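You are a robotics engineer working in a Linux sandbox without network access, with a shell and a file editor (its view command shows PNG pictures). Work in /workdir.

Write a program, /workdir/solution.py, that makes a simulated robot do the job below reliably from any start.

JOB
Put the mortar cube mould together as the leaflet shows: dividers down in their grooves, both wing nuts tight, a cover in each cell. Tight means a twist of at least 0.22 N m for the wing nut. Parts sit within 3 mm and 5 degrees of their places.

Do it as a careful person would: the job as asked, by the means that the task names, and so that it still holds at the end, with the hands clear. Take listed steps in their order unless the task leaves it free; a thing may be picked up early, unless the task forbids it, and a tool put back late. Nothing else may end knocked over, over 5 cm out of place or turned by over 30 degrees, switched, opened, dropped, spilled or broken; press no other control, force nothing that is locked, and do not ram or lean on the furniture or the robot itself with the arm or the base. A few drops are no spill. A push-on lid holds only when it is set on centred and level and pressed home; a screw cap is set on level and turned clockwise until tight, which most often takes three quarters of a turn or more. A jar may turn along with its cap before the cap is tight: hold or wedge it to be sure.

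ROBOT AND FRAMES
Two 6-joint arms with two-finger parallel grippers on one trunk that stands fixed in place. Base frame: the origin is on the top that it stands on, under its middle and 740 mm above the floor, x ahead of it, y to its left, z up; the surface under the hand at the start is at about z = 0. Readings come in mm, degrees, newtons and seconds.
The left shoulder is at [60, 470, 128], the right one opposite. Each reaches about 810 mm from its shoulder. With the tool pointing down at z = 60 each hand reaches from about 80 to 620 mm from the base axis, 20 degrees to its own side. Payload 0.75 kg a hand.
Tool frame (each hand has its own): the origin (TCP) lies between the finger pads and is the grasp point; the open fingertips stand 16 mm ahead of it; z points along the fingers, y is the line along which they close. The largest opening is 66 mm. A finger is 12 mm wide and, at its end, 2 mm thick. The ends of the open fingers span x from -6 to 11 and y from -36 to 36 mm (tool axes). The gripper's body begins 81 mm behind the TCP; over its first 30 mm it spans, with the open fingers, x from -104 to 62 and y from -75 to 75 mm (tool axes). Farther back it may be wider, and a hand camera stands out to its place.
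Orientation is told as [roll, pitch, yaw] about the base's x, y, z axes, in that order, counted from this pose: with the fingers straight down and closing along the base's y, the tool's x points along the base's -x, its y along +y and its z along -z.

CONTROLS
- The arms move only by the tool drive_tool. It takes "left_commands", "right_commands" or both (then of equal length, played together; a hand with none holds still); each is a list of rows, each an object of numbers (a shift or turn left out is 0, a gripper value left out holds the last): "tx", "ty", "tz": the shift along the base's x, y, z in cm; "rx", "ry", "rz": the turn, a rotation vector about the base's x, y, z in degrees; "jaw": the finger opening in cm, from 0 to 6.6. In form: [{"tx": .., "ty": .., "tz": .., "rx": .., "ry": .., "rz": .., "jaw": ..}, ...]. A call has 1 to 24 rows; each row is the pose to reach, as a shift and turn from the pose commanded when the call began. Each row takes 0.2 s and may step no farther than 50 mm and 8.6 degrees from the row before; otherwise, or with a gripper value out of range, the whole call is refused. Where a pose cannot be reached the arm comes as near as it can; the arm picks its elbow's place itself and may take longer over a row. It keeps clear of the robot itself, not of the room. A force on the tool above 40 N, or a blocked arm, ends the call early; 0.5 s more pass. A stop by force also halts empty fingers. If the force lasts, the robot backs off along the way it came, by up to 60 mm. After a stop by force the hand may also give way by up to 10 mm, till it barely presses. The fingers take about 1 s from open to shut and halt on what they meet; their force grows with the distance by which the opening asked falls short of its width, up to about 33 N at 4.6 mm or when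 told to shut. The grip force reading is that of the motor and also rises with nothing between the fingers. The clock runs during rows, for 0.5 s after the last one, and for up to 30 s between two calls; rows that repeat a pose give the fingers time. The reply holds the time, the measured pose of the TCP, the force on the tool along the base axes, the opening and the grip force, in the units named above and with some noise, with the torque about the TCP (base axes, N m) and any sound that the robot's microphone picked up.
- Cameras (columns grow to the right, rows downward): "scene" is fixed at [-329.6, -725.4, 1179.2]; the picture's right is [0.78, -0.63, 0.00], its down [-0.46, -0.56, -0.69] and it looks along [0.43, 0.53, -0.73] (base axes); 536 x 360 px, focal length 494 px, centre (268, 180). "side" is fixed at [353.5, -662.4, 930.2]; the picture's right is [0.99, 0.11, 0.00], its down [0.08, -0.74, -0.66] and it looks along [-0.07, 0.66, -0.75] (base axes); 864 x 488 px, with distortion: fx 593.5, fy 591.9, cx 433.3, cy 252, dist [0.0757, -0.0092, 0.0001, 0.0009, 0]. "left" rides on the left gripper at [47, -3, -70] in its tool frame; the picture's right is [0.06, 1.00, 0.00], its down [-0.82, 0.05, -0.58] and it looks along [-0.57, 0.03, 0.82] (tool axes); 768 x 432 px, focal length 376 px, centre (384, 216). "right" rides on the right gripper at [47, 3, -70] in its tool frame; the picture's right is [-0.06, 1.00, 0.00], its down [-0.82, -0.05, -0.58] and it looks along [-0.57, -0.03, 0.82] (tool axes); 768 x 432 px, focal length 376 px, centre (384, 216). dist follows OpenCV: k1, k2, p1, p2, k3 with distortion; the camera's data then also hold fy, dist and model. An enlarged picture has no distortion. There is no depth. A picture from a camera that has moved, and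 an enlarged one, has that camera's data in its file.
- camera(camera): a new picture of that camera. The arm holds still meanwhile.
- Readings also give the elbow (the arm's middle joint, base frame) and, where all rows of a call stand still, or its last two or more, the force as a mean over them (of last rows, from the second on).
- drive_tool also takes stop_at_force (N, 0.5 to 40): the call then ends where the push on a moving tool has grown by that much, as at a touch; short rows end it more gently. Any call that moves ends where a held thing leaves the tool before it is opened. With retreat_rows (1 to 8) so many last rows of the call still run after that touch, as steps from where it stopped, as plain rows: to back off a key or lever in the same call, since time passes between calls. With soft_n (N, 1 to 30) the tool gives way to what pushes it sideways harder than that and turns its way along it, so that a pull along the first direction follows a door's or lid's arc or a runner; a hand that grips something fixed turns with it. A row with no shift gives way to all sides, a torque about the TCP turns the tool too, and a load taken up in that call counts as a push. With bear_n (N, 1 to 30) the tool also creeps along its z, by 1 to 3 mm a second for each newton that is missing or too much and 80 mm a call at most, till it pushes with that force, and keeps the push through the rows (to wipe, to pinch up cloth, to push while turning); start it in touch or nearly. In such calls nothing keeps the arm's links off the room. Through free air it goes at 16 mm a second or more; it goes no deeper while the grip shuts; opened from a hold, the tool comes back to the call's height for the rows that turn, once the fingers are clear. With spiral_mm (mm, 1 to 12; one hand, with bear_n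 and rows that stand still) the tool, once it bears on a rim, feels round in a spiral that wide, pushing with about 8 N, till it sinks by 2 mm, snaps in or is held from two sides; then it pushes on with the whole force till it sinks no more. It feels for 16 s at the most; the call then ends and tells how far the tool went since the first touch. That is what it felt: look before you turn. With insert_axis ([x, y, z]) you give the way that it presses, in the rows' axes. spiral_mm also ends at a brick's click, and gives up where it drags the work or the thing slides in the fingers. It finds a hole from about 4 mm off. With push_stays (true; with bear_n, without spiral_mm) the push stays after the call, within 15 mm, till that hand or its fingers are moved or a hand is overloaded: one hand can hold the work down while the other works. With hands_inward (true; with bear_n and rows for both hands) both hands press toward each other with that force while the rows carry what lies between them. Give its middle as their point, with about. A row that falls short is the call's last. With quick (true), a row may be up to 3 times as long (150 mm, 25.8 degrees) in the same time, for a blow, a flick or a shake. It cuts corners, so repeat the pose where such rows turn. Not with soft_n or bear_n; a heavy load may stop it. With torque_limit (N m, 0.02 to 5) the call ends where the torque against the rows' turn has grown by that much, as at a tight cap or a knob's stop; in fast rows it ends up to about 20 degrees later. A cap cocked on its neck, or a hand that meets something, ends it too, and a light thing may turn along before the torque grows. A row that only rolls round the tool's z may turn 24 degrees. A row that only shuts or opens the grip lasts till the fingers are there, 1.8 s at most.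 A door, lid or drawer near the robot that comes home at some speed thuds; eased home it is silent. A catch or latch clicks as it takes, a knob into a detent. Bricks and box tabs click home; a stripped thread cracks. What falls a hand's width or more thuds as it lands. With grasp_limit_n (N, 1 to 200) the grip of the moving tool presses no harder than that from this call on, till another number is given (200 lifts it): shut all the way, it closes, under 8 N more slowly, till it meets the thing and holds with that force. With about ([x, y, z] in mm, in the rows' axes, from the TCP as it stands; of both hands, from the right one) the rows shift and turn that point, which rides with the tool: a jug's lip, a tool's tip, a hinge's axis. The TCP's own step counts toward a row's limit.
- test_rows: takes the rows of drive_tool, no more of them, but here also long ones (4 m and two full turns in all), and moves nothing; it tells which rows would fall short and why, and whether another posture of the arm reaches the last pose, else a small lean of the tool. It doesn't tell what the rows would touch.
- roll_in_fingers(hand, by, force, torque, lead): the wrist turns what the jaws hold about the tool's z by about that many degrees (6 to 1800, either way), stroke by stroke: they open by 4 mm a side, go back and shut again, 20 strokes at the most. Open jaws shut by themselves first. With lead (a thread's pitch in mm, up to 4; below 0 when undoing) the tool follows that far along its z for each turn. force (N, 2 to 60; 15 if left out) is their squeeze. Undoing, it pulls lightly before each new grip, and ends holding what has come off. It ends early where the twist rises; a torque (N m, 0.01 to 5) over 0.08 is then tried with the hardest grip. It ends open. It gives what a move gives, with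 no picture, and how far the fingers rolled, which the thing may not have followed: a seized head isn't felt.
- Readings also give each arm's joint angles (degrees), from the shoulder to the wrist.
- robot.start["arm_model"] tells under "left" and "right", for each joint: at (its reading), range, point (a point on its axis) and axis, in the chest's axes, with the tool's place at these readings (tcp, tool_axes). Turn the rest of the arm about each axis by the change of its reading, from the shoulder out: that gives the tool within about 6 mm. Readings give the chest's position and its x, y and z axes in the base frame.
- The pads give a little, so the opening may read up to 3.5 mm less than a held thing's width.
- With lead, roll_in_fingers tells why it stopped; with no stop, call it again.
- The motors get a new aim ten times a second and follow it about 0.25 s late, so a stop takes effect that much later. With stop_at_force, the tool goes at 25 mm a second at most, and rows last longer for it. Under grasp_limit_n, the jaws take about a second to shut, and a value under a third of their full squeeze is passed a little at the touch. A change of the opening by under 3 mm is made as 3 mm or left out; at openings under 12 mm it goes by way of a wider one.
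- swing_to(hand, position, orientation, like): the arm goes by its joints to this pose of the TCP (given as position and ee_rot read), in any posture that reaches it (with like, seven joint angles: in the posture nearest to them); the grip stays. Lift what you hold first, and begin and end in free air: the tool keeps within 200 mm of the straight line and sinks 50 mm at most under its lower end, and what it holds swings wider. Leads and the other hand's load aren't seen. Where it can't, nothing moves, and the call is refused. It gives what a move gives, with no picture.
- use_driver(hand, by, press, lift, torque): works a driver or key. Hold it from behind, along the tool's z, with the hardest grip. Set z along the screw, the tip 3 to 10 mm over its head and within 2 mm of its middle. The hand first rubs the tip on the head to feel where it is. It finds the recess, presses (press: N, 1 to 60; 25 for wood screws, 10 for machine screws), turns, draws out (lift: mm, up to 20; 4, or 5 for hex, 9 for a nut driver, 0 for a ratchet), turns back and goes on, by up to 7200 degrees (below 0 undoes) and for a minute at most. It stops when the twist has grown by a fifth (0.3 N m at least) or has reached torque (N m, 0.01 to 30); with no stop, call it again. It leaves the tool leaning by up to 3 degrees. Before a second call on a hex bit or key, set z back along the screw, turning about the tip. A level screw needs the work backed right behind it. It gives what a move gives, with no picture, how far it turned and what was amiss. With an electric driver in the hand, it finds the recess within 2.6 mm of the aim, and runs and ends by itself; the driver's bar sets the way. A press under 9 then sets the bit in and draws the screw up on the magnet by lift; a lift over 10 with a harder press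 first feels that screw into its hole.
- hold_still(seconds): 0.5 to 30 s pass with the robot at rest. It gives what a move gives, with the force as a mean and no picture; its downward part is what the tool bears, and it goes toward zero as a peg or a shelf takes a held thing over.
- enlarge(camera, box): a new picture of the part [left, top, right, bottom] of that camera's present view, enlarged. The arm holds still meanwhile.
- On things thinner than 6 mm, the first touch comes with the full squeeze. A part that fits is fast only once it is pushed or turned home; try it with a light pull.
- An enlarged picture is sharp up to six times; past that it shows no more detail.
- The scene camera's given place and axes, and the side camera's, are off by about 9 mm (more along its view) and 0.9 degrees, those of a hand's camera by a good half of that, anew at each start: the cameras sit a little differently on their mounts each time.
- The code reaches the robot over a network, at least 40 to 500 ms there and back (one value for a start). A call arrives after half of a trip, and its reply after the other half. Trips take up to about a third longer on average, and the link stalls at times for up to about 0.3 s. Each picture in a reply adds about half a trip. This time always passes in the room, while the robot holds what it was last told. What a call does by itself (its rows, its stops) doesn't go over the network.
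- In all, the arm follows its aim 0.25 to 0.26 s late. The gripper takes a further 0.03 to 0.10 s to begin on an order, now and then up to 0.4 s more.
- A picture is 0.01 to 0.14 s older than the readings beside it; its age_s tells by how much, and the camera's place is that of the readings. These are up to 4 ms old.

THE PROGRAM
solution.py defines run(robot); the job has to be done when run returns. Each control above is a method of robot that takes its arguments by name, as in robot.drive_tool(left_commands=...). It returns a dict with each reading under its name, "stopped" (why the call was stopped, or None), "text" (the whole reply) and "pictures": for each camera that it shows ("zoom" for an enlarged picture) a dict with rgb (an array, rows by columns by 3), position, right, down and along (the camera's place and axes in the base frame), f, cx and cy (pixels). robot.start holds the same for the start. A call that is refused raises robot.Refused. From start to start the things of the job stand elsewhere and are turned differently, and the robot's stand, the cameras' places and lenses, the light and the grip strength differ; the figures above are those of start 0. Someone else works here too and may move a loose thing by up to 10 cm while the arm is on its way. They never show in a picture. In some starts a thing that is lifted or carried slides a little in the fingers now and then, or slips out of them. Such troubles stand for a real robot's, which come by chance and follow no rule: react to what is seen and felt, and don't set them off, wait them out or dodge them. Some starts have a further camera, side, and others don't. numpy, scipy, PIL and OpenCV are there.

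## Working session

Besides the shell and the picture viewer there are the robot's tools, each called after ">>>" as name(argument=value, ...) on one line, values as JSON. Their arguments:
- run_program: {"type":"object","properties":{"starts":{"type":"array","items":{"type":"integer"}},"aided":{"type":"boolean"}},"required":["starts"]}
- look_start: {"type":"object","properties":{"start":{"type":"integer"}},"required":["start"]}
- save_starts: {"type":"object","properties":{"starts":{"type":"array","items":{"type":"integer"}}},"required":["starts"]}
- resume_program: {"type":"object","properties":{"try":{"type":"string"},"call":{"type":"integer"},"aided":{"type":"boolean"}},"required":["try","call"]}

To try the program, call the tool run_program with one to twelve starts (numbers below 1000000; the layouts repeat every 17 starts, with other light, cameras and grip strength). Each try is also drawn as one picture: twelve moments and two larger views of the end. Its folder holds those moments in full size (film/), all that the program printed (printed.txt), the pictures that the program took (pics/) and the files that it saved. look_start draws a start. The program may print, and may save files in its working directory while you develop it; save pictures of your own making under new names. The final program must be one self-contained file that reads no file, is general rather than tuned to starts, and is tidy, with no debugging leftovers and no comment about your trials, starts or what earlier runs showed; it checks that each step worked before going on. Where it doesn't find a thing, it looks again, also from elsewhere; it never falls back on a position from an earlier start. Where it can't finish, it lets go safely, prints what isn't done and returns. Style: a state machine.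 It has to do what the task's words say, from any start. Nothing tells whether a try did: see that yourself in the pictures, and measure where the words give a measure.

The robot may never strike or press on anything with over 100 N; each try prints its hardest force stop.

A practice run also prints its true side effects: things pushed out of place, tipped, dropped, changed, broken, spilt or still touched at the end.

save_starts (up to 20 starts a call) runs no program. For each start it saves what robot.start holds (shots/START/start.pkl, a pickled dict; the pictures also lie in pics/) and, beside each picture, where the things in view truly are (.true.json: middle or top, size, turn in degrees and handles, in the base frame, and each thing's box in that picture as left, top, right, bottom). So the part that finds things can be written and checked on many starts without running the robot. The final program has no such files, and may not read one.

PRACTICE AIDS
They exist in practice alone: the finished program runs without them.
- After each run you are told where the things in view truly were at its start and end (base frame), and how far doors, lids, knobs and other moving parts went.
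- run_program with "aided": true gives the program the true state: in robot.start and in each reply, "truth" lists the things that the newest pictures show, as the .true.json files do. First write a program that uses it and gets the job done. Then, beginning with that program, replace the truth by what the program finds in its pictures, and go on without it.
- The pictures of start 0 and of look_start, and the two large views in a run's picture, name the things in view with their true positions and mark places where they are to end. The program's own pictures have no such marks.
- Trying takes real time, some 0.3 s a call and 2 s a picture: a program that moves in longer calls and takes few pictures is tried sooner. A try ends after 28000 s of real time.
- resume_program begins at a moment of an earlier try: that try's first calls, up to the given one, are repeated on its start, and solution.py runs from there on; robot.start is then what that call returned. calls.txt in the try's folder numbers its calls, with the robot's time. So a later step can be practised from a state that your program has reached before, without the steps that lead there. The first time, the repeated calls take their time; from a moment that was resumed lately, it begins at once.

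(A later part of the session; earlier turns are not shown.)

```bash
cd /workdir; cat src/d_arm.py
```

```text
# ---------------------------------------------------------------- the arms

UPPER_ARM, FOREARM, HAND = np.array([59.57, 0, 300.04]), 300.0, 199.75
FULL_OPENING = 66.0


class Trouble(Exception):
    """A step did not work out."""


def links(q):
    """From the shoulder: the tool's frame, and a point on each joint's axis with that axis."""
    q = np.moveaxis(q, -1, 0)
    upper = spin(Z, q[0]) @ spin(Y, q[1])
    lower = upper @ spin(Y, q[2])
    rolled = lower @ spin(Z, q[3])
    R = rolled @ spin(Y, q[4]) @ spin(Z, q[5])
    elbow = upper @ UPPER_ARM
    wrist = elbow + FOREARM * lower[..., 2]
    axes = [Z + 0 * elbow, upper[..., 1], upper[..., 1], lower[..., 2], rolled[..., 1], R[..., 2]]
    return (frame(wrist + HAND * R[..., 2], R),
            np.stack([0 * elbow, 0 * elbow, elbow, wrist, wrist, wrist], -2), np.stack(axes, -2))


def joints_of(T):
    """The joint angles, elbow up, that bring the tool nearest to T, from the shoulder."""
    x, y, z = np.moveaxis(T[..., :3, 3] - HAND * T[..., :3, 2], -1, 0)
    upper = norm(UPPER_ARM)
    cos = np.clip((x * x + y * y + z * z - upper ** 2 - FOREARM ** 2) / (2 * upper * FOREARM), -1, 1)
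    bend, crank = np.arccos(cos), np.arctan2(UPPER_ARM[0], UPPER_ARM[2])
    lean = np.arctan2(np.hypot(x, y), z) - np.arctan2(FOREARM * np.sin(bend), upper + FOREARM * cos)
    waist, shoulder, elbow = np.degrees([np.arctan2(y, x), lean - crank, bend + crank])
    M = spin(Y, -shoulder - elbow) @ spin(Z, -waist) @ T[..., :3, :3]
    wrist = np.degrees([np.arctan2(M[..., 1, 2], M[..., 0, 2]), np.arccos(np.clip(M[..., 2, 2], -1, 1)),
                        np.arctan2(M[..., 2, 1], -M[..., 2, 0])])
    return np.stack([waist, shoulder, elbow, *wrist], -1)


def torques(q, load=0.0):
    """What the arm's weight and a load at the tool put on each joint, in N m."""
    T, points, axes = links(q)
    elbow, wrist = points[..., 2, :], points[..., 3, :]
    total = np.zeros(np.shape(q))
    for weight, middle, count in ((7.8, 0.65 * elbow, 2), (7.4, 0.45 * elbow + 0.55 * wrist, 3),
                                  (7.8, T[..., :3, :] @ [-12, 0, -115, 1], 6), (load, T[..., :3, 3], 6)):
        lever = middle[..., None, :] - points
        total[..., :count] += weight * (lever[..., 0] * axes[..., 1] - lever[..., 1] * axes[..., 0])[..., :count] / 1000
    return total


class Calibration:
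    """Where a hand truly is for given joint readings, learnt from its camera's pictures.

    Its numbers: the joints' offsets, their give under weight, the shoulder's pose, the tool's pose.
    """

    SIGMA = np.r_[[3] * 6, 0, [0.2] * 5, 16, 16, 7, [0.4] * 3, [1.5] * 3, [0.4] * 3]
    FLOOR = np.diag(np.repeat([0.4, 0.1], 3) ** 2)

    def __init__(self, shoulder):
        self.shoulder, self.sightings = shoulder, []
        self.errors, self.spread = np.zeros(24), np.eye(24)

    @property
    def ready(self):
        return len(self.sightings) >= 4

    @property
    def shift(self):
        """How far the robot stands from where the frame of the pictures has it."""
        return (self.errors * self.SIGMA)[12:15] * [1, 1, 0]

    def _parts(self, q, load):
        offsets, give, base, tool = np.split(self.errors * self.SIGMA, 4)
        return offsets + give * torques(q, load), nudge(frame(self.shoulder), base), nudge(np.eye(4), tool)

    def pose(self, q, load=0.0):
        bend, base, tool = self._parts(q, load)
        return base @ links(q + bend)[0] @ tool

    def joints(self, T, load=0.0):
        _, base, tool = self._parts(np.zeros(6), 0)
        q = joints_of(inv(base) @ T @ inv(tool))
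        return q - self._parts(q - self.errors[:6] * self.SIGMA[:6], load)[0]

    def slopes(self, q):
        T, points, axes = links(q + self._parts(q, 0)[0])
        p, R = T[:3, 3], T[:3, :3]

        def turning(points, axes):
            return np.c_[np.radians(np.cross(axes, p - points)) @ R, axes @ R].T

        joints = turning(points, axes)
        shifts = np.r_[R.T, np.zeros((3, 3))]
        return np.c_[joints, joints * torques(q), shifts, turning(0, np.eye(3)), np.eye(6)] * self.SIGMA

    def doubt(self, q):
        J = self.slopes(q)
        return np.sqrt(np.diag(J @ self.spread @ J.T + self.FLOOR))

    def learn(self, q, hand):
        self.sightings.append((q, hand.T, np.linalg.inv(hand.spread + self.FLOOR)))
        for _ in range(3 if len(self.sightings) < 8 else 1):
            H, pull = np.eye(24), -self.errors
            for q, T, weight in self.sightings:
                J, miss = self.slopes(q), step_between(self.pose(q), T)
                if len(self.sightings) > 5:
                    weight = weight / (1 + miss @ weight @ miss / 30)
                H, pull = H + J.T @ weight @ J, pull + J.T @ weight @ miss
            self.spread = np.linalg.inv(H)
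            self.errors = self.errors + self.spread @ pull


class Arm:
    """One arm. Its joints stick till their aim is a band ahead, so every move aims that much beyond."""

    LOW, HIGH = np.array([-75, -30, 34, -160, 15, -168]), np.array([63, 67, 160, 160, 122, 168])
    STIFFNESS = np.array([4.0, 2.1, 3.0, 0.7, 1.4, 0.4])
    JOINT_STEP = np.array([4.0, 4.0, 4.5, 7.0, 6.0, 7.5])

    def __init__(self, robot, name):
        self.robot, self.name, self.side = robot, name, 1 if name == "left" else -1
        self.shoulder = np.array([60.0, 470.0 * self.side, 128.0])
        self.calibration = Calibration(self.shoulder)
        self.low, self.high = self.LOW.copy(), self.HIGH.copy()
        self.low[0], self.high[0] = sorted([self.side * self.LOW[0], self.side * self.HIGH[0]])
        self.parked = np.array([-5.0, -10, 90, 0, 100, 0] if name == "left" else [-45.0, 20, 75, 0, 85, 0])
        self.offset, self.hand = np.eye(4), Pose(np.eye(4), (1, 1))
        self.held, self.jaw = None, FULL_OPENING
        self.wait()
        self.aim = self.q - self.sag(self.q)
        camera = camera_frame(robot.camera(camera=name)["pictures"][name])
        self.mount = Pose(inv(shifted(links(self.q)[0], self.shoulder)) @ camera, (3.5, 3.5, 5, 0.35, 0.35, 0.35))

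    def find_camera(self):
        """Learn how the hand's camera sits from the fingers in its pictures."""
        views = []
        for jaw in (36, 10, FULL_OPENING):
            self.grip(jaw)
            views.append(View(self.robot.camera(camera=self.name)["pictures"][self.name], self.mount))
            views[-1].bodies = gripper(np.eye(4), self.gap)[:2]
        if Fit(views, [self.mount], rounds=4).support()[0] < 0.6:
            self.mount.T = self.mount.prior
            raise Trouble("the %s camera does not show the fingers" % self.name)

    def read(self, reply):
        R = Rotation.from_euler("xyz", reply[self.name + "_ee_rot"], degrees=True).as_matrix() @ DOWN
        self.q = joints_of(frame(reply[self.name + "_position"] - self.shoulder, R))
        self.gap, self.stopped = reply[self.name + "_finger_gap"], reply["stopped"]
        self.force, self.torque = np.array(reply[self.name + "_force"]), np.array(reply[self.name + "_torque"])
        self.hand.T = self.T

    @property
    def load(self):
        return self.held.shape.weight if self.held else 0.0

    @property
    def twist(self):
        """The torque against a roll that turns clockwise as the hand sees it, in N m."""
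        return -self.torque @ self.T[:3, 2]

    def pose_at(self, q):
        T = self.calibration.pose(q, self.load)
        return frame(T[..., :3, 3] + self.offset[:3, 3], self.offset[:3, :3] @ T[..., :3, :3])

    @property
    def T(self):
        return self.pose_at(self.q)

    def limbs(self):
        ends = links(self.q)[1][1:4] + self.shoulder
        across = spin(Z, self.q[0]) @ Y
        return [Body(LIMB, frame(a, np.c_[np.cross(across, unit(b - a)), across, unit(b - a)]))
                for a, b in zip(ends, ends[1:])]

    def seen_at(self, T):
        """Take T as the hand's true pose, here and nearby."""
        model = self.calibration.pose(self.q, self.load)
        self.offset, self.hand.T = frame(T[:3, 3] - model[:3, 3], T[:3, :3] @ model[:3, :3].T), T

    def joints(self, T):
        plain = frame(T[..., :3, 3] - self.offset[:3, 3], self.offset[:3, :3].T @ T[..., :3, :3])
        return self.calibration.joints(plain, self.load)

    def room(self, q):
        """How many degrees the joint nearest to its limit has left."""
        return np.minimum(q - self.low, self.high - q).min(-1)

    def strain(self, q):
        """How awkward a posture is. Near full stretch the joints' friction reads as a large force."""
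        room = self.room(q)
        cost = (25 / (q[..., 2] - 22).clip(1)) ** 4 + 3 / (room.clip(0) + 3) + (8 / q[..., 4].clip(1)) ** 2
        return np.where(room < 0, np.inf, cost)

    def band(self, q):
        return np.array([0.12, 0.35 + 0.1 * abs(torques(q, self.load)[1]), 0.42, 0.18, 0.23, 0.17])

    def sag(self, q):
        weight = torques(q)
        return (torques(q, self.load) - weight) / self.STIFFNESS + weight * [0, 0.2, 0.1, 0, 0, 0]

    def rows(self, aims, **more):
        """The rows of one call that lead through these joint aims."""
        start, turned, rows = links(self.aim)[0], np.zeros(3), []
        for T in links(np.array(aims))[0]:
            short = turn_of(T[:3, :3] @ start[:3, :3].T)
            turned = min(short, short - 360 * unit(short), key=lambda vector: norm(vector - turned))
            values = np.r_[(T[:3, 3] - start[:3, 3]) / 10, turned]
            rows.append(dict(zip(("tx", "ty", "tz", "rx", "ry", "rz"), map(float, values)), **more))
        return {self.name + "_commands": rows}

    def send(self, aims, jaw=None, expect_stop=False, **options):
        """Play joint aims, one for each row or more where a step is too long. False after an expected stop."""
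        steps, last = [], self.aim
        for aim in aims:
            step = step_between(links(last)[0], links(aim)[0])
            count = int(max(norm(step[:3]) / 47, norm(step[3:]) / 8.2)) + 1
            steps += list(np.linspace(last, aim, count + 1)[1:])
            last = aim
        self.jaw = self.jaw if jaw is None else jaw
        for first in range(0, len(steps), 24):
            call = steps[first:first + 24]
            self.read(self.robot.drive_tool(**self.rows(call, jaw=self.jaw / 10), **options))
            self.aim = self.q - self.sag(self.q) if self.stopped else call[-1]
            if self.stopped and not expect_stop:
                raise Trouble("the %s hand was stopped: %s" % (self.name, self.stopped))
            if self.stopped:
                return False
        return True

    def reaches(self, hands):
        """Whether the robot itself finds these poses, in turn, in reach and clear of its body."""
        goals = self.joints(np.array(hands))
        above = goals[0] + [0, -15, 0, 0, 15, 0]
        lead = np.linspace(self.aim, above.clip(self.low, self.high), 15)[1:]
        verdict = self.robot.test_rows(**self.rows([*lead, *goals])).get(self.name + " hand would fall short", "")
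        return all(int(row) <= len(lead) for row in re.findall(r"\d+", verdict.split("(")[0]))

    def follow(self, path, jaw=None, relax=True, free=True, **options):
        """Move through joint angles, one set for each row.

        With relax the joints end unstrained. A free move is one that touches nothing:
        what it falls short by is then put down to the model and not to a push.
        """
        path = np.array([self.q, *path])
        moving = np.ptp(path, axis=0) > 0.04
        ways = np.sign(np.diff(path, axis=0)) * moving
        ways = np.vstack([ways[:1], ways])
        aims = [q - self.sag(q) + way * self.band(q) for q, way in zip(path, ways)]
        aims += [aims[-1], path[-1] - self.sag(path[-1])] if relax else []
        before = self.q
        if self.send(aims, jaw, **options) and free:
            band, neutral = self.band(self.q), self.q - self.sag(self.q)
            slid = (ways[-1] * (self.q - before) > 0.3) | (np.ptp(path, axis=0) > 3)
            self.aim = neutral + np.where(slid, 0 if relax else ways[-1] * band,
                                          np.clip(self.aim - neutral, -band, band))

    @staticmethod
    def eased(count):
        """Shares of a way for about so many rows at full speed, with a gentle start and end."""
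        steps = np.ones(int(np.ceil(count)))
        steps = np.r_[0.5, steps, 0.55, 0.2] if count > 1.5 else steps if count > 0 else np.ones(1)
        return np.cumsum(steps) / steps.sum()

    def line(self, T, speed=100.0):
        """Joint angles along the straight way to T, at a speed in mm a second."""
        start = self.T
        step = step_between(start, T)
        count = max(norm(step[:3]) / (0.2 * speed), np.max(np.abs(self.joints(T) - self.q) / self.JOINT_STEP))
        return [self.joints(nudge(start, share * step)) for share in self.eased(count)]

    def slide(self, T, speed=100.0, **how):
        self.follow(self.line(T, speed), **how)

    def miss(self, T):
        """How far the hand is from T: the shift along the base's axes and the turn in degrees."""
        now = self.T
        return T[:3, 3] - now[:3, 3], norm(turn_of(T[:3, :3] @ now[:3, :3].T))

    def settle(self, T, within=1.0, tries=4):
        for _ in range(tries):
            shift, twist = self.miss(T)
            if norm(shift) < within and twist < 0.4 + 0.3 * within:
                break
            self.slide(T, 40)

    def relax(self):
        """Stop pushing."""
        self.send([self.q - self.sag(self.q)])

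    def grip(self, jaw):
        """Open or shut the fingers where the hand is."""
        self.send([self.aim], jaw)

    def grips(self, width):
        """Whether the shut fingers have something of about this width between them."""
        return max(width - 5, 1.5) < self.gap < width + 4

    def wait(self, seconds=0.5):
        self.read(self.robot.hold_still(seconds=seconds))


def finger_skin(gap):
    return np.vstack([shape.skin + Y * side * gap / 2 for side, shape in FINGERS.items()])


def gripper(hand, gap):
    return [Body(shape, hand, frame(Y * side * gap / 2)) for side, shape in FINGERS.items()] + [Body(PALM, hand)]
```

```bash
cd /workdir; cat src/e_bench.py src/g_plan.py
```

```text
# ---------------------------------------------------------------- what stands on the bench


class Part(Body):
    """A thing at its pose on the table, on another thing or in a hand.

    A lost part keeps the pose where it was last thought to be.
    """

    def __init__(self, shape):
        self.shape, self.pose = shape, Pose(UPRIGHT, (0, 0))
        self.put(frame(X * 5000), (0, 0))
        self.lost, self.seat = True, None

    def put(self, T, sigma, on=None, rest=UPRIGHT):
        """T is told in the base frame; on carries it from now on, and sigma is told for T before the step rest."""
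        self.on = on
        self.pose.expect((inv(on.T) if on else np.eye(4)) @ T @ inv(rest), sigma)
        self.chain = (on, self.pose, rest) if on else (self.pose, rest)

    def lay(self, T, shift, twist):
        """Put it on the table under T, with so many mm and degrees of doubt."""
        T, rest = settled(self.shape, T)
        self.put(T, flatly(shift, twist), rest=rest)
        self.seat = None

    def doubt(self, shift, twist):
        """Its present doubt, but so many mm and degrees at least in the ways that it can move."""
        return np.maximum(self.pose.doubt, np.repeat([shift, twist], 3)) * (self.pose.sigma > 0)


class Terrain:
    """The height of everything on the bench, as maps that are grown by some margins."""

    CELL, CORNER, SIZE = 1.5, np.array([-120.0, -640.0]), (640, 950)
    MARGINS = np.array([1.5, 4.5, 12.0, 24.0])

    def __init__(self, bodies):
        height, maps, grown = np.full(self.SIZE[::-1], -99, np.float32), [], 0
        for points in sorted((carry(b.T, s.points) for b in bodies for s in b.shape.solids), key=lambda p: p[:, 2].max()):
            outline = cv2.convexHull(((points[:, :2] - self.CORNER) / self.CELL * 16).astype(np.int32))
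            cv2.fillConvexPoly(height, outline, float(points[:, 2].max()), shift=4)
        for margin in self.MARGINS:
            across = 2 * round((margin - grown) / self.CELL) + 1
            height, grown = cv2.dilate(height, cv2.getStructuringElement(cv2.MORPH_ELLIPSE, (across, across))), margin
            maps.append(height + 0.8 * margin)
        self.maps = np.stack(maps, -1).reshape(-1, len(maps))

    def room(self, poses, points):
        """For each pose: the widest margin that the points keep from everything, and their least height."""
        shape, margins, lowest = poses.shape[:-2], [], []
        points = np.c_[points, np.ones(len(points))].T.astype(np.float32)
        for some in np.array_split(poses.reshape(-1, 4, 4).astype(np.float32), poses.size // 8000 + 1):
            x, y, z = np.moveaxis(some[:, :3] @ points, 1, 0)
            column, row = ((((v - corner) / self.CELL + 0.5).astype(np.int32)).clip(0, size - 1)
                           for v, corner, size in zip((x, y), self.CORNER, self.SIZE))
            clear = (z[..., None] > self.maps[row * self.SIZE[0] + column]).all(1)
            margins.append(np.r_[0, self.MARGINS][clear.sum(1)])
            lowest.append(z.min(1))
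        return np.concatenate(margins).reshape(shape), np.concatenate(lowest).reshape(shape)

    def hand_room(self, hands, opening):
        """The margins of the fingers and of the palm, with the table counted in."""
        margin, lowest = self.room(hands, finger_skin(opening))
        return margin * (lowest > 0.5), np.minimum(*self.room(hands, PALM.skin))


class Bench:
    """The robot's knowledge of the things around it, and the looks that keep it true."""

    AREA = (30, -380), (680, 620)

    def __init__(self, robot):
        self.robot, self.arms = robot, [Arm(robot, "left"), Arm(robot, "right")]
        self.kit = [Part(shape) for shape, count in KIT.items() for _ in range(count)]
        (self.plate,), (rack,) = self.all(PLATE), self.all(RACK)
        for divider, x in zip(self.all(DIVIDER), RACK_SLOTS):
            divider.put(rack.T @ flat(x, 0, 0, RACK_FLOOR), (0.5, 1, 0.2, 0.2, 1, 0.5), rack.pose)
        self.leaflet, self.extent = None, np.array([(60.0, -200), (540, 575)])
        self.scene = robot.camera(camera="scene")["pictures"]["scene"]
        self.overhead = Pose(camera_frame(self.scene), (11, 0.7))

    def all(self, shape):
        return [p for p in self.kit if p.shape is shape]

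    def group(self, part):
        """A part and what it carries."""
        return [part] + [p for p in self.kit if p.on is part.pose]

    def missing(self):
        """The lost parts, without those that are lost with what carries them."""
        lost = [p for p in self.kit if p.lost]
        return [p for p in lost if not any(p.on is other.pose for other in lost)]

    def mark(self, part, lost):
        for member in self.group(part):
            member.lost = lost
        if not lost:
            self.take_in(part)

    def take_in(self, body):
        """Count the table as free up to where this body stands."""
        points = np.vstack([self.extent, carry(body.T, body.shape.points)[:, :2]])
        self.extent = np.array([points.min(0), points.max(0)])

    def fixtures(self):
        shift = np.mean([arm.calibration.shift for arm in self.arms], 0)
        return [Body(STAND, frame(shift))] + [self.leaflet] * bool(self.leaflet)

    def borders(self):
        """What may stand beyond the kit: the room's walls, and other work to the right."""
        right, (back, left) = self.extent[0, 1] - 18, self.extent[1] + 18
        foot = self.leaflet.T[0, 3] if self.leaflet else back
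        blocks = [((-200, left, 0), (1000, 1000, 900)), ((back, -1000, 0), (1000, 1000, 900)),
                  ((150, -1000, 0), (back, right, 60)), ((150, -1000, 0), (back, right - 100, 100)),
                  ((foot, -1000, 0), (1000, right - 60, 300))]
        return [Body(block_shape(low, high), UPRIGHT) for low, high in blocks]

    def terrain(self, but=None):
        away = [but] + [arm.held for arm in self.arms]
        return Terrain([p for p in self.kit if p not in away] + self.fixtures() + self.borders())

    def furnish(self, view, through=None):
        """Tell a view what stands in it; through is the arm whose camera it is."""
        view.bodies, view.screens = list(self.kit), self.fixtures()
        for arm in self.arms:
            hand = gripper(arm.hand, arm.gap)
            view.screens += hand[:2] if arm is through else hand + arm.limbs()
        return view

    def hand_view(self, arm):
        return self.furnish(View(self.robot.camera(camera=arm.name)["pictures"][arm.name], arm.hand, arm.mount), arm)

    def enlarged(self, low, high):
        return self.robot.enlarge(camera="scene", box=[*map(float, low), *map(float, high)])["pictures"]["zoom"]

    def scene_view(self, point, zoom):
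        """An enlarged picture of the scene camera round a point."""
        whole = View(self.scene, self.overhead)
        half = whole.size / zoom / 2
        middle = whole.project(point)[0].clip(half, whole.size - half)
        return self.furnish(View(self.enlarged(middle - half, middle + half), self.overhead))

    def overview(self):
        """All that the scene camera sees, put together from nine enlarged pictures at one exposure."""
        whole = self.robot.camera(camera="scene")["pictures"]["scene"]["rgb"]
        height, width = whole.shape[:2]
        rgb, third = cv2.resize(whole, None, fx=3, fy=3).astype(np.float32), np.array([width, height]) / 3
        for i, j in itertools.product((2, 1, 0), repeat=2):
            tile, patch = self.enlarged(third * (i, j), third * (i + 1, j + 1)), rgb[j * height:, i * width:][:height, :width]
            patch[:] = tile["rgb"] * np.median((patch + 1) / (tile["rgb"] + 1.0), (0, 1))
        return self.furnish(View(tile | {"rgb": rgb}, self.overhead))

    def find_leaflet(self, view):
        """Find the leaflet on its stand, which is in the way of hands and cameras."""
        self.leaflet = None
        self.furnish(view).bodies = []
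        for _, T in Search(view, *self.AREA).guesses(Pattern([(LEAFLET, UPRIGHT)], 360), 1):
            pose = Pose(T, flatly(8, 1))
            view.bodies = [Body(LEAFLET, pose)]
            Fit([view], [pose])
            self.leaflet = Body(LEAFLET, pose.T)
            self.take_in(self.leaflet)
        self.furnish(view)

    def discover(self, view, far=False):
        """Find lost parts in a view. From far off, a place where one was missed counts for nothing."""
        if not self.missing():
            return
        view.bodies = [p for p in self.kit if not p.lost]
        search = Search(view, *self.AREA)
        for shape in KIT:
            wanted = [p for p in self.missing() if p.shape is shape]
            missed, finds = [p.T[:3, 3] for p in wanted if far], []
            for rest in RESTS[shape] if wanted else ():
                members = [(p.shape, rest @ inv(wanted[0].T) @ p.T) for p in self.group(wanted[0])]
                pattern = Pattern(members, shape.period if rest is UPRIGHT and len(members) == 1 else 360)
                finds += [(weight, T @ rest) for weight, T in search.finds(pattern, len(wanted) + 3)]
            for _, T in sorted(finds, key=lambda find: -find[0]):
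                found = Body(shape, T)
                clear = all(found.distance(p) > -2 and norm(found.middle - p.middle) > 15 for p in self.kit if not p.lost)
                if wanted and clear and all(norm(T[:3, 3] - place) > 8 for place in missed):
                    part = min(wanted, key=lambda p: norm(p.T[:3, 3] - T[:3, 3]))
                    wanted.remove(part)
                    part.lay(T, 2.5, 2)
                    self.mark(part, False)
                    for member in self.group(part):
                        search.cover(member)

    def align_scene(self, views, free):
        """Fit the scene camera to the parts, or with free both to each other."""
        parts = [p for p in self.kit if not p.lost]
        loose = [p for p in parts if free and not p.on]
        for part in loose:
            part.lay(part.T, 12, 2)
        for view in views:
            view.bodies = parts
        self.overhead.expect(self.overhead.T, (11, 0.7) if free else (5, 0.3))
        Fit(views, [self.overhead] + [p.pose for p in loose], rounds=4)
        for part in loose:
            part.lay(part.T, *((0.15, 0.1) if part is self.plate else (2.5, 1.5)))

    def look(self, arm, part=None, doubt=None, scene=False):
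        """Fit the hand and the things in sight to new pictures; what they don't bear out counts as lost.

        A part that is asked for may be off by its given doubt or some times more, and a held one
        may have swung round between the pads. Gives the hand's view.
        """
        views = [self.hand_view(arm)]
        if scene:
            views.append(self.scene_view(part.middle, 4 if part.shape.radius > 80 else 6))
        shown = [p for p in self.kit if p is part or any(len(Edges(view, p, 12)) > 3 for view in views)]
        known = [p for p in shown if not p.lost]
        before = {p.pose: (p.pose.T, p.doubt(0.15, 0.1)) for p in shown}
        before[arm.hand] = arm.T, 1.5 * arm.calibration.doubt(arm.q) + np.repeat([0.5, 0.1], 3) * (1 + arm.load / 2)
        trials = []
        for more, swing in [(0, 0), (1.5, 0), (4, 0)] + [(2, a) for a in (15, -15, 32, -32, 50, -50) if arm.held]:
            for pose, (T, sigma) in before.items():
                pose.expect(T, sigma + more * np.repeat([0.7, 0.15], 3) * (pose is arm.hand))
            if part:
                part.pose.expect(part.pose.T @ frame(R=spin(Y, swing)), np.multiply(doubt, 1 + more))
            fit = Fit(views, list(before), rounds=3 if max(arm.hand.sigma) < 5 and not more else 4)
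            shares = [fit.support(bodies)[0] for bodies in [known] + [[part]] * bool(part)]
            trials.append((np.mean(shares) - 0.012 * more - 0.001 * abs(swing), shares[0], {p: fit.support(self.group(p)) for p in shown},
                           {pose: (pose.T, pose.spread) for pose in before}))
            if min(shares) > 0.7 or not known:
                break
        _, share, supports, after = max(trials, key=lambda trial: trial[0])
        for pose, (T, spread) in after.items():
            pose.T, pose.spread = T, spread
        sure, missing = share > 0.5, self.missing()
        for p, (support, length) in supports.items():
            if support < 0.5 or not sure:
                p.pose.expect(*before[p.pose])
            if p is part:
                self.mark(p, support < 0.5)
            elif length > 100 and p in missing and support > 0.65:
                self.mark(p, False)
            elif length > 100 and not p.on and support < 0.3 and arm.calibration.sightings:
                self.mark(p, True)
        hand = arm.hand.T if sure else arm.T
        if sure and not arm.held and arm.hand.doubt[3:].max() < 0.2:
            arm.calibration.learn(arm.q, arm.hand)
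        arm.seen_at(hand)
        return views[0]

    def route(self, arm, goal, jaw=None):
        """Take the hand, and what it holds, to these joint angles over everything in the way."""
        terrain, routes = self.terrain(), []
        points = [finger_skin(max(arm.gap, jaw or 0)), PALM.skin]
        if arm.held:
            points.append(carry(chained(arm.held.chain[1:]), arm.held.shape.skin))

        def room(q):
            margin, lowest = terrain.room(arm.pose_at(q), np.vstack(points))
            return np.minimum(margin, lowest / 2 - 6)

        def climb(q, lift, fold):
            """Up from q; a stretched arm moves its shoulder and its elbow one at a time."""
            flex = max(55 - q[2], 0)
            up, bends = lift + flex / 2, (0, flex, flex + fold) if flex else (fold,)
            return np.clip([q + [0, -up, bend, 0, up - bend, 0] for bend in bends], np.minimum(q, arm.low), arm.high)

        ends = room(np.array([arm.q, goal]))
        for lift, fold in ((0, 0), (6, 0), (12, 0), (20, 0), (20, 12), (30, 0), (35, 20)):
            marks = np.array([arm.q, *climb(arm.q, lift, fold), *climb(goal, lift, fold)[::-1], goal])
            way = np.r_[0, np.cumsum(np.max(np.abs(np.diff(marks, axis=0)) / arm.JOINT_STEP, 1) + 1e-6)]

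            def at(shares):
                return np.array([np.interp(shares * way[-1], way, column) for column in marks.T]).T

            passed = at(np.linspace(0, 1, int(3 * way[-1]) + 3)[1:-1])
            gone = [np.max(np.abs(passed - q) * [1, 1, 1, 0.5, 0.5, 0.3], 1) for q in (arm.q, goal)]
            wanted = np.min([min(end, 0.4 * end) + degrees - 1 for end, degrees in zip(ends, gone)], 0).clip(max=24)
            routes.append((np.min(room(passed) - wanted), at(arm.eased(way[-1]))))
            if routes[-1][0] >= 0:
                break
        spare, path = max(routes, key=lambda route: route[0])
        if spare < -13:
            raise Trouble("no clear way for the %s hand" % arm.name)
        arm.follow(path, jaw)
        if np.abs(arm.q - goal).max() > 4:
            raise Trouble("the %s hand fell short" % arm.name)

    def park(self, but=None):
        """Take the arms out of each other's way and out of the scene camera's view."""
        for arm in self.arms:
            if arm is not but and np.abs(arm.q - arm.parked).max() > 4:
                self.route(arm, arm.parked)

    def reaches(self, arm, hands):
        self.park(but=arm)
        return arm.reaches(hands)

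    def travel(self, arm, T, jaw=None):
        self.park(but=arm)
        self.route(arm, arm.joints(T), jaw)

    def gaze(self, arms, point, roll=0, distance=330):
        """Bring the camera of one of these arms to face a point, and give that arm; None where none can."""
        terrain = self.terrain()
        for tilt, arm in itertools.product((0, -20, 20, -35, 35), arms):
            x, y, _ = point - arm.shoulder
            R = spin(Z, np.degrees(np.arctan2(y, x))) @ spin(Y, -tilt) @ spin(Z, roll) @ DOWN
            T = frame(point - R @ carry(arm.mount.T, Z * distance), R)
            if arm.room(arm.joints(T)) > 3 and min(terrain.hand_room(T, FULL_OPENING)) >= 24 and self.reaches(arm, [T]):
                self.travel(arm, T, FULL_OPENING)
                return arm

# ---------------------------------------------------------------- how to take a part and where to put it

PAD = np.array([4.0, 0, 8])
APPROACH = 45.0


class Grip:
    """A way to hold a part: the hand's pose in the part's frame, and the width between the pads.

    The open hand may come with a lean, which the part takes on as the fingers shut.
    A grip that is in the way at the seat lets the part go so many mm early.
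    """

    def __init__(self, point, closing, along, width, slack, back=0.0, cost=0.0, early=0.0, lean=0.0):
        R = np.c_[np.cross(closing, along), closing, along]
        self.T, self.coming = (frame(point, R @ spin(X, a)) @ frame(-PAD - back * Z) for a in (0, lean))
        self.width, self.opening, self.cost, self.early = width, min(width + slack, FULL_OPENING), cost, early


def grips_of(shape):
    def family(point, closings, width, slack, tilts=range(-50, 51, 10), along=-Z, cost=0.0, leans=(), **more):
        ways = [(slack, 0, cost), (8, 0, cost + 1.5)] + [(slack, lean, cost + 1.5) for lean in leans]
        return [Grip(point, closing, spin(closing, tilt) @ along, width, play, cost=price, lean=lean, **more)
                for closing in closings for tilt in tilts for play, lean, price in ways]

    def around(step):
        return spin(Z, np.arange(0, 360, step)) @ X

    if shape is WALL:
        return family((0, 0, 34), (Y, -Y), 14, 16, leans=(-10, 10))
    if shape is DIVIDER:
        return family((0, 0, 39), (X, -X), 6, 13) + family((0, 0, 43), (Y, -Y), 57, 9, cost=2.5, early=18)
    if shape is COLLAR:
        return [g for side in (-1, 1) for g in family((0, side * 31.45, 12), (Y, -Y), 4, 16)]
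    if shape is SPACER:
        return family((0, 0, 12), around(30), 22, 16)
    if shape is COVER:
        return family((0, 0, 31), around(30), 20, 18)
    return family((0, 0, 19), (X, -X), 44, 14, range(-120, 121, 10), back=2.5) + [
        g for along in (Y, -Y) for g in family((0, 0, 6.5), (Z, -Z), 13, 14, range(-30, 31, 10), along, back=4, cost=2)]


GRIPS = {shape: grips_of(shape) for shape in (WALL, DIVIDER, COLLAR, SPACER, COVER, NUT)}


class Seat:
    """Where a part is to go: its poses that count as right, and how far below its entry it rests."""

    def __init__(self, shape, poses, depth, on=None):
        self.shape, self.poses, self.depth, self.on = shape, np.array(poses), depth, on

    def places(self):
        return self.on.T @ self.poses if self.on else self.poses

    def takes(self, part):
        """Count the part as fitted if it stands here, and tell whether it does."""
        T = inv(self.on.T) @ part.T
        pose = min(self.poses, key=lambda pose: abs(wrap(yaw_of(T) - yaw_of(pose))))
        off = step_between(pose, T)
        twist = abs(off[5]) if self.shape not in (SPACER, NUT) else 0
        right = not part.lost and norm(off[:2]) < 3 and abs(off[2]) < 2.5 and norm(off[3:5]) < 4.5 and twist < 5
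        part.seat = self if right else None
        if right:
            part.put(self.on.T @ flat(*T[:2, 3], yaw_of(T), pose[2, 3]), flatly(0.3, 0.3), self.on)
        return right


def leaflet_steps(plate):
    """The seats on the plate, step by step."""
    def seats(shape, places, z, top, step):
        return [Seat(shape, [flat(x, 0, yaw, z) for yaw in range(0, 360, step)], top - z, plate.pose) for x in places]

    studs = (STUD_X, -STUD_X)
    return [[Seat(WALL, [flat(0, y, yaw, PLATE_TOP)], PIN_TOP - PLATE_TOP, plate.pose) for y, yaw in ((PIN_Y, 0), (-PIN_Y, 180))],
            seats(DIVIDER, GROOVES, PLATE_TOP, WALL_TOP, 180),
            seats(COLLAR, [0], WALL_TOP, STUD_TOP, 180),
            seats(SPACER, studs, LUG_TOP, STUD_TOP, 15),
            seats(NUT, studs, THREAD_TOP, THREAD_TOP + 2, 15),
            seats(COVER, CELLS, WALL_TOP - PLUG, WALL_TOP + 20, 90)]


class Move:
    """One carry: the arm and the grip that take a part to one of a seat's poses."""

    def __init__(self, cost, part, arm, grip, seat, number):
        self.cost, self.part, self.arm, self.grip, self.seat, self.number = cost, part, arm, grip, seat, number

    @property
    def place(self):
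        return self.seat.places()[self.number]

    @property
    def off(self):
        """Where the part is, from its place along the base's axes."""
        return self.part.T[:3, 3] - self.place[:3, 3]

    @property
    def hold(self):
        """The hand's pose in the part's frame."""
        return inv(self.part.T) @ self.arm.hand.T

    def taking(self, back=0.0):
        return self.part.T @ self.grip.coming @ frame(-Z * back)

    def setting(self, height, aside=(0, 0)):
        """The hand's pose that has the part so high over its place."""
        return shifted(self.place, np.r_[aside, height]) @ (self.hold if self.arm.held and self.seat.on else self.grip.T)

    def in_reach(self, bench):
        taking = self.arm.held or bench.reaches(self.arm, [self.taking(APPROACH), self.taking()])
        return taking and bench.reaches(self.arm, [self.setting(self.seat.depth + 12), self.setting(self.grip.early)])


class Planner:
    """Chooses how a part gets to a seat with the most room, if need be by way of free spots on the table."""

    RELAY = 4.0

    def __init__(self, bench, part, carry=None):
        """With carry, the Move that has the part in hand, it goes on from the hold that the hand has.

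        Pressing the part on the table swings it between the pads, so there the like grips will do too.
        """
        self.bench, self.part, self.terrain = bench, part, bench.terrain(but=part)
        self.grips = list(GRIPS[part.shape])
        if carry:
            self.grips.append(copy.copy(carry.grip))
            self.grips[-1].T = carry.hold
        self.openings, self.costs, self.early = np.array([(g.opening, g.cost, g.early) for g in self.grips]).T
        if carry:
            off = np.array([step_between(carry.hold @ frame(PAD), g.T @ frame(PAD)) for g in self.grips])
            like = (norm(off[:, :3], axis=1) < 15) & (norm(off[:, [3, 5]], axis=1) < 15) & (np.abs(off[:, 4]) < 45)
            self.start = np.full((2, 1, len(self.grips)), np.inf)
            self.start[bench.arms.index(carry.arm), 0, like] = 4 + np.abs(off[like, 4]) / 10
            self.exact = np.where(np.arange(len(self.grips)) == len(self.grips) - 1, self.start - 4, np.inf)
        else:
            self.start = self.exact = self.taking(part.T[None])

    def strain(self, hands, wanted=True):
        """The cost, by arm, pose and grip, of the open hand being at all these poses; infinite where it cannot."""
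        hands, costs = np.array(hands), []
        for arm in self.bench.arms:
            costs.append(arm.strain(arm.joints(hands)).max(0))
        costs = np.where(wanted, costs, np.inf) + (np.degrees(np.arccos(-hands[0, ..., 2, 2].clip(-1, 1))) / 35) ** 2
        for hand in hands:
            for opening in set(self.openings):
                chosen = np.isfinite(costs).any(0) & (self.openings == opening)
                if chosen.any():
                    fingers, palm = self.terrain.hand_room(hand[chosen], opening)
                    cramped = ((3 / fingers.clip(1)) ** 2 + (12 / palm.clip(1)) ** 2) / len(hands)
                    costs[:, chosen] += np.where((fingers < 1) | (palm < 4), np.inf, cramped)
        return costs

    def taking(self, poses):
        hands = poses[:, None] @ [grip.coming for grip in self.grips]
        return self.costs + self.strain([hands @ frame(-Z * back) for back in (0, 20, APPROACH)])

    def setting(self, seat, wanted=True):
        hands = seat.places()[:, None] @ [grip.T for grip in self.grips]
        low = shifted(hands, np.outer(self.early * bool(seat.on), Z))
        return self.strain([low, shifted(hands, Z * (seat.depth + 8)), low @ frame(-Z * 30)], wanted)

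    def spots(self):
        """A seat made of poses on the table that are well clear of everything."""
        shape = self.part.shape
        x, y = np.mgrid[190:470:20, -230:340:20].reshape(2, -1)
        points = np.c_[x, y, 0 * x]
        rests = [LYING] + [frame(Z * 3, spin(X, lean)) for lean in (-20, 20)] if shape is NUT else [UPRIGHT]
        poses = frame(points)[:, None] @ frame(R=spin(Z, np.arange(0, 360, 30)))
        free = self.terrain.room(poses, np.vstack([shape.points, shape.skin[::3]]) * [1, 1, 0])[0] >= 12
        ring = np.vstack([r * spin(Z, np.arange(0, 360, 15)) @ X + Z * r / 2 for r in (25, 50, 80, 110)])
        openness = sum(self.terrain.room(frame(points), piece)[0] for piece in np.split(ring, 16))
        worth, chosen = np.where(free.any(1), openness - norm(points - [280, 0, 0], axis=1) / 5, -np.inf), []
        for _ in range(4):
            best = np.argmax(worth)
            if np.isfinite(worth[best]):
                chosen += [T @ rest for T in poses[best][free[best]] for rest in rests]
            worth[norm(points - points[best], axis=1) < 90] = -np.inf
        return Seat(shape, chosen, 6 + shape.radius / 4)

    def options(self, seats, relay):
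        """Seats that the part may go to next, with the costs from there on by arm, pose and grip."""
        options = [(seat, self.setting(seat, relay or np.isfinite(self.exact))) for seat in seats]
        if relay and len((spots := self.spots()).poses):
            by_spot = setting = self.setting(spots)
            if seats:
                retaking = self.taking(np.array([settled(spots.shape, T)[0] for T in spots.poses]))
                onward = np.min([costs.min(1, keepdims=True) for _, costs in options], 0)
                for _ in range(2):
                    by_spot = setting + self.RELAY + (retaking + onward).min((0, 2))[:, None]
                    onward = np.minimum(onward, by_spot.min(1, keepdims=True))
            options.append((spots, by_spot))
        return options

    def moves(self, seats, relay):
        """The cheapest few Moves toward these seats; with no seats, just to the table."""
        moves = []
        for seat, costs in self.options(seats, relay):
            costs = costs + (self.exact if seat.on else np.minimum(self.exact, self.start))
            for index in np.argsort(costs, None)[:40]:
                arm, number, grip = np.unravel_index(index, costs.shape)
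                if np.isfinite(costs.flat[index]):
                    moves.append(Move(costs.flat[index], self.part, self.bench.arms[arm], self.grips[grip], seat, number))
        return moves
```

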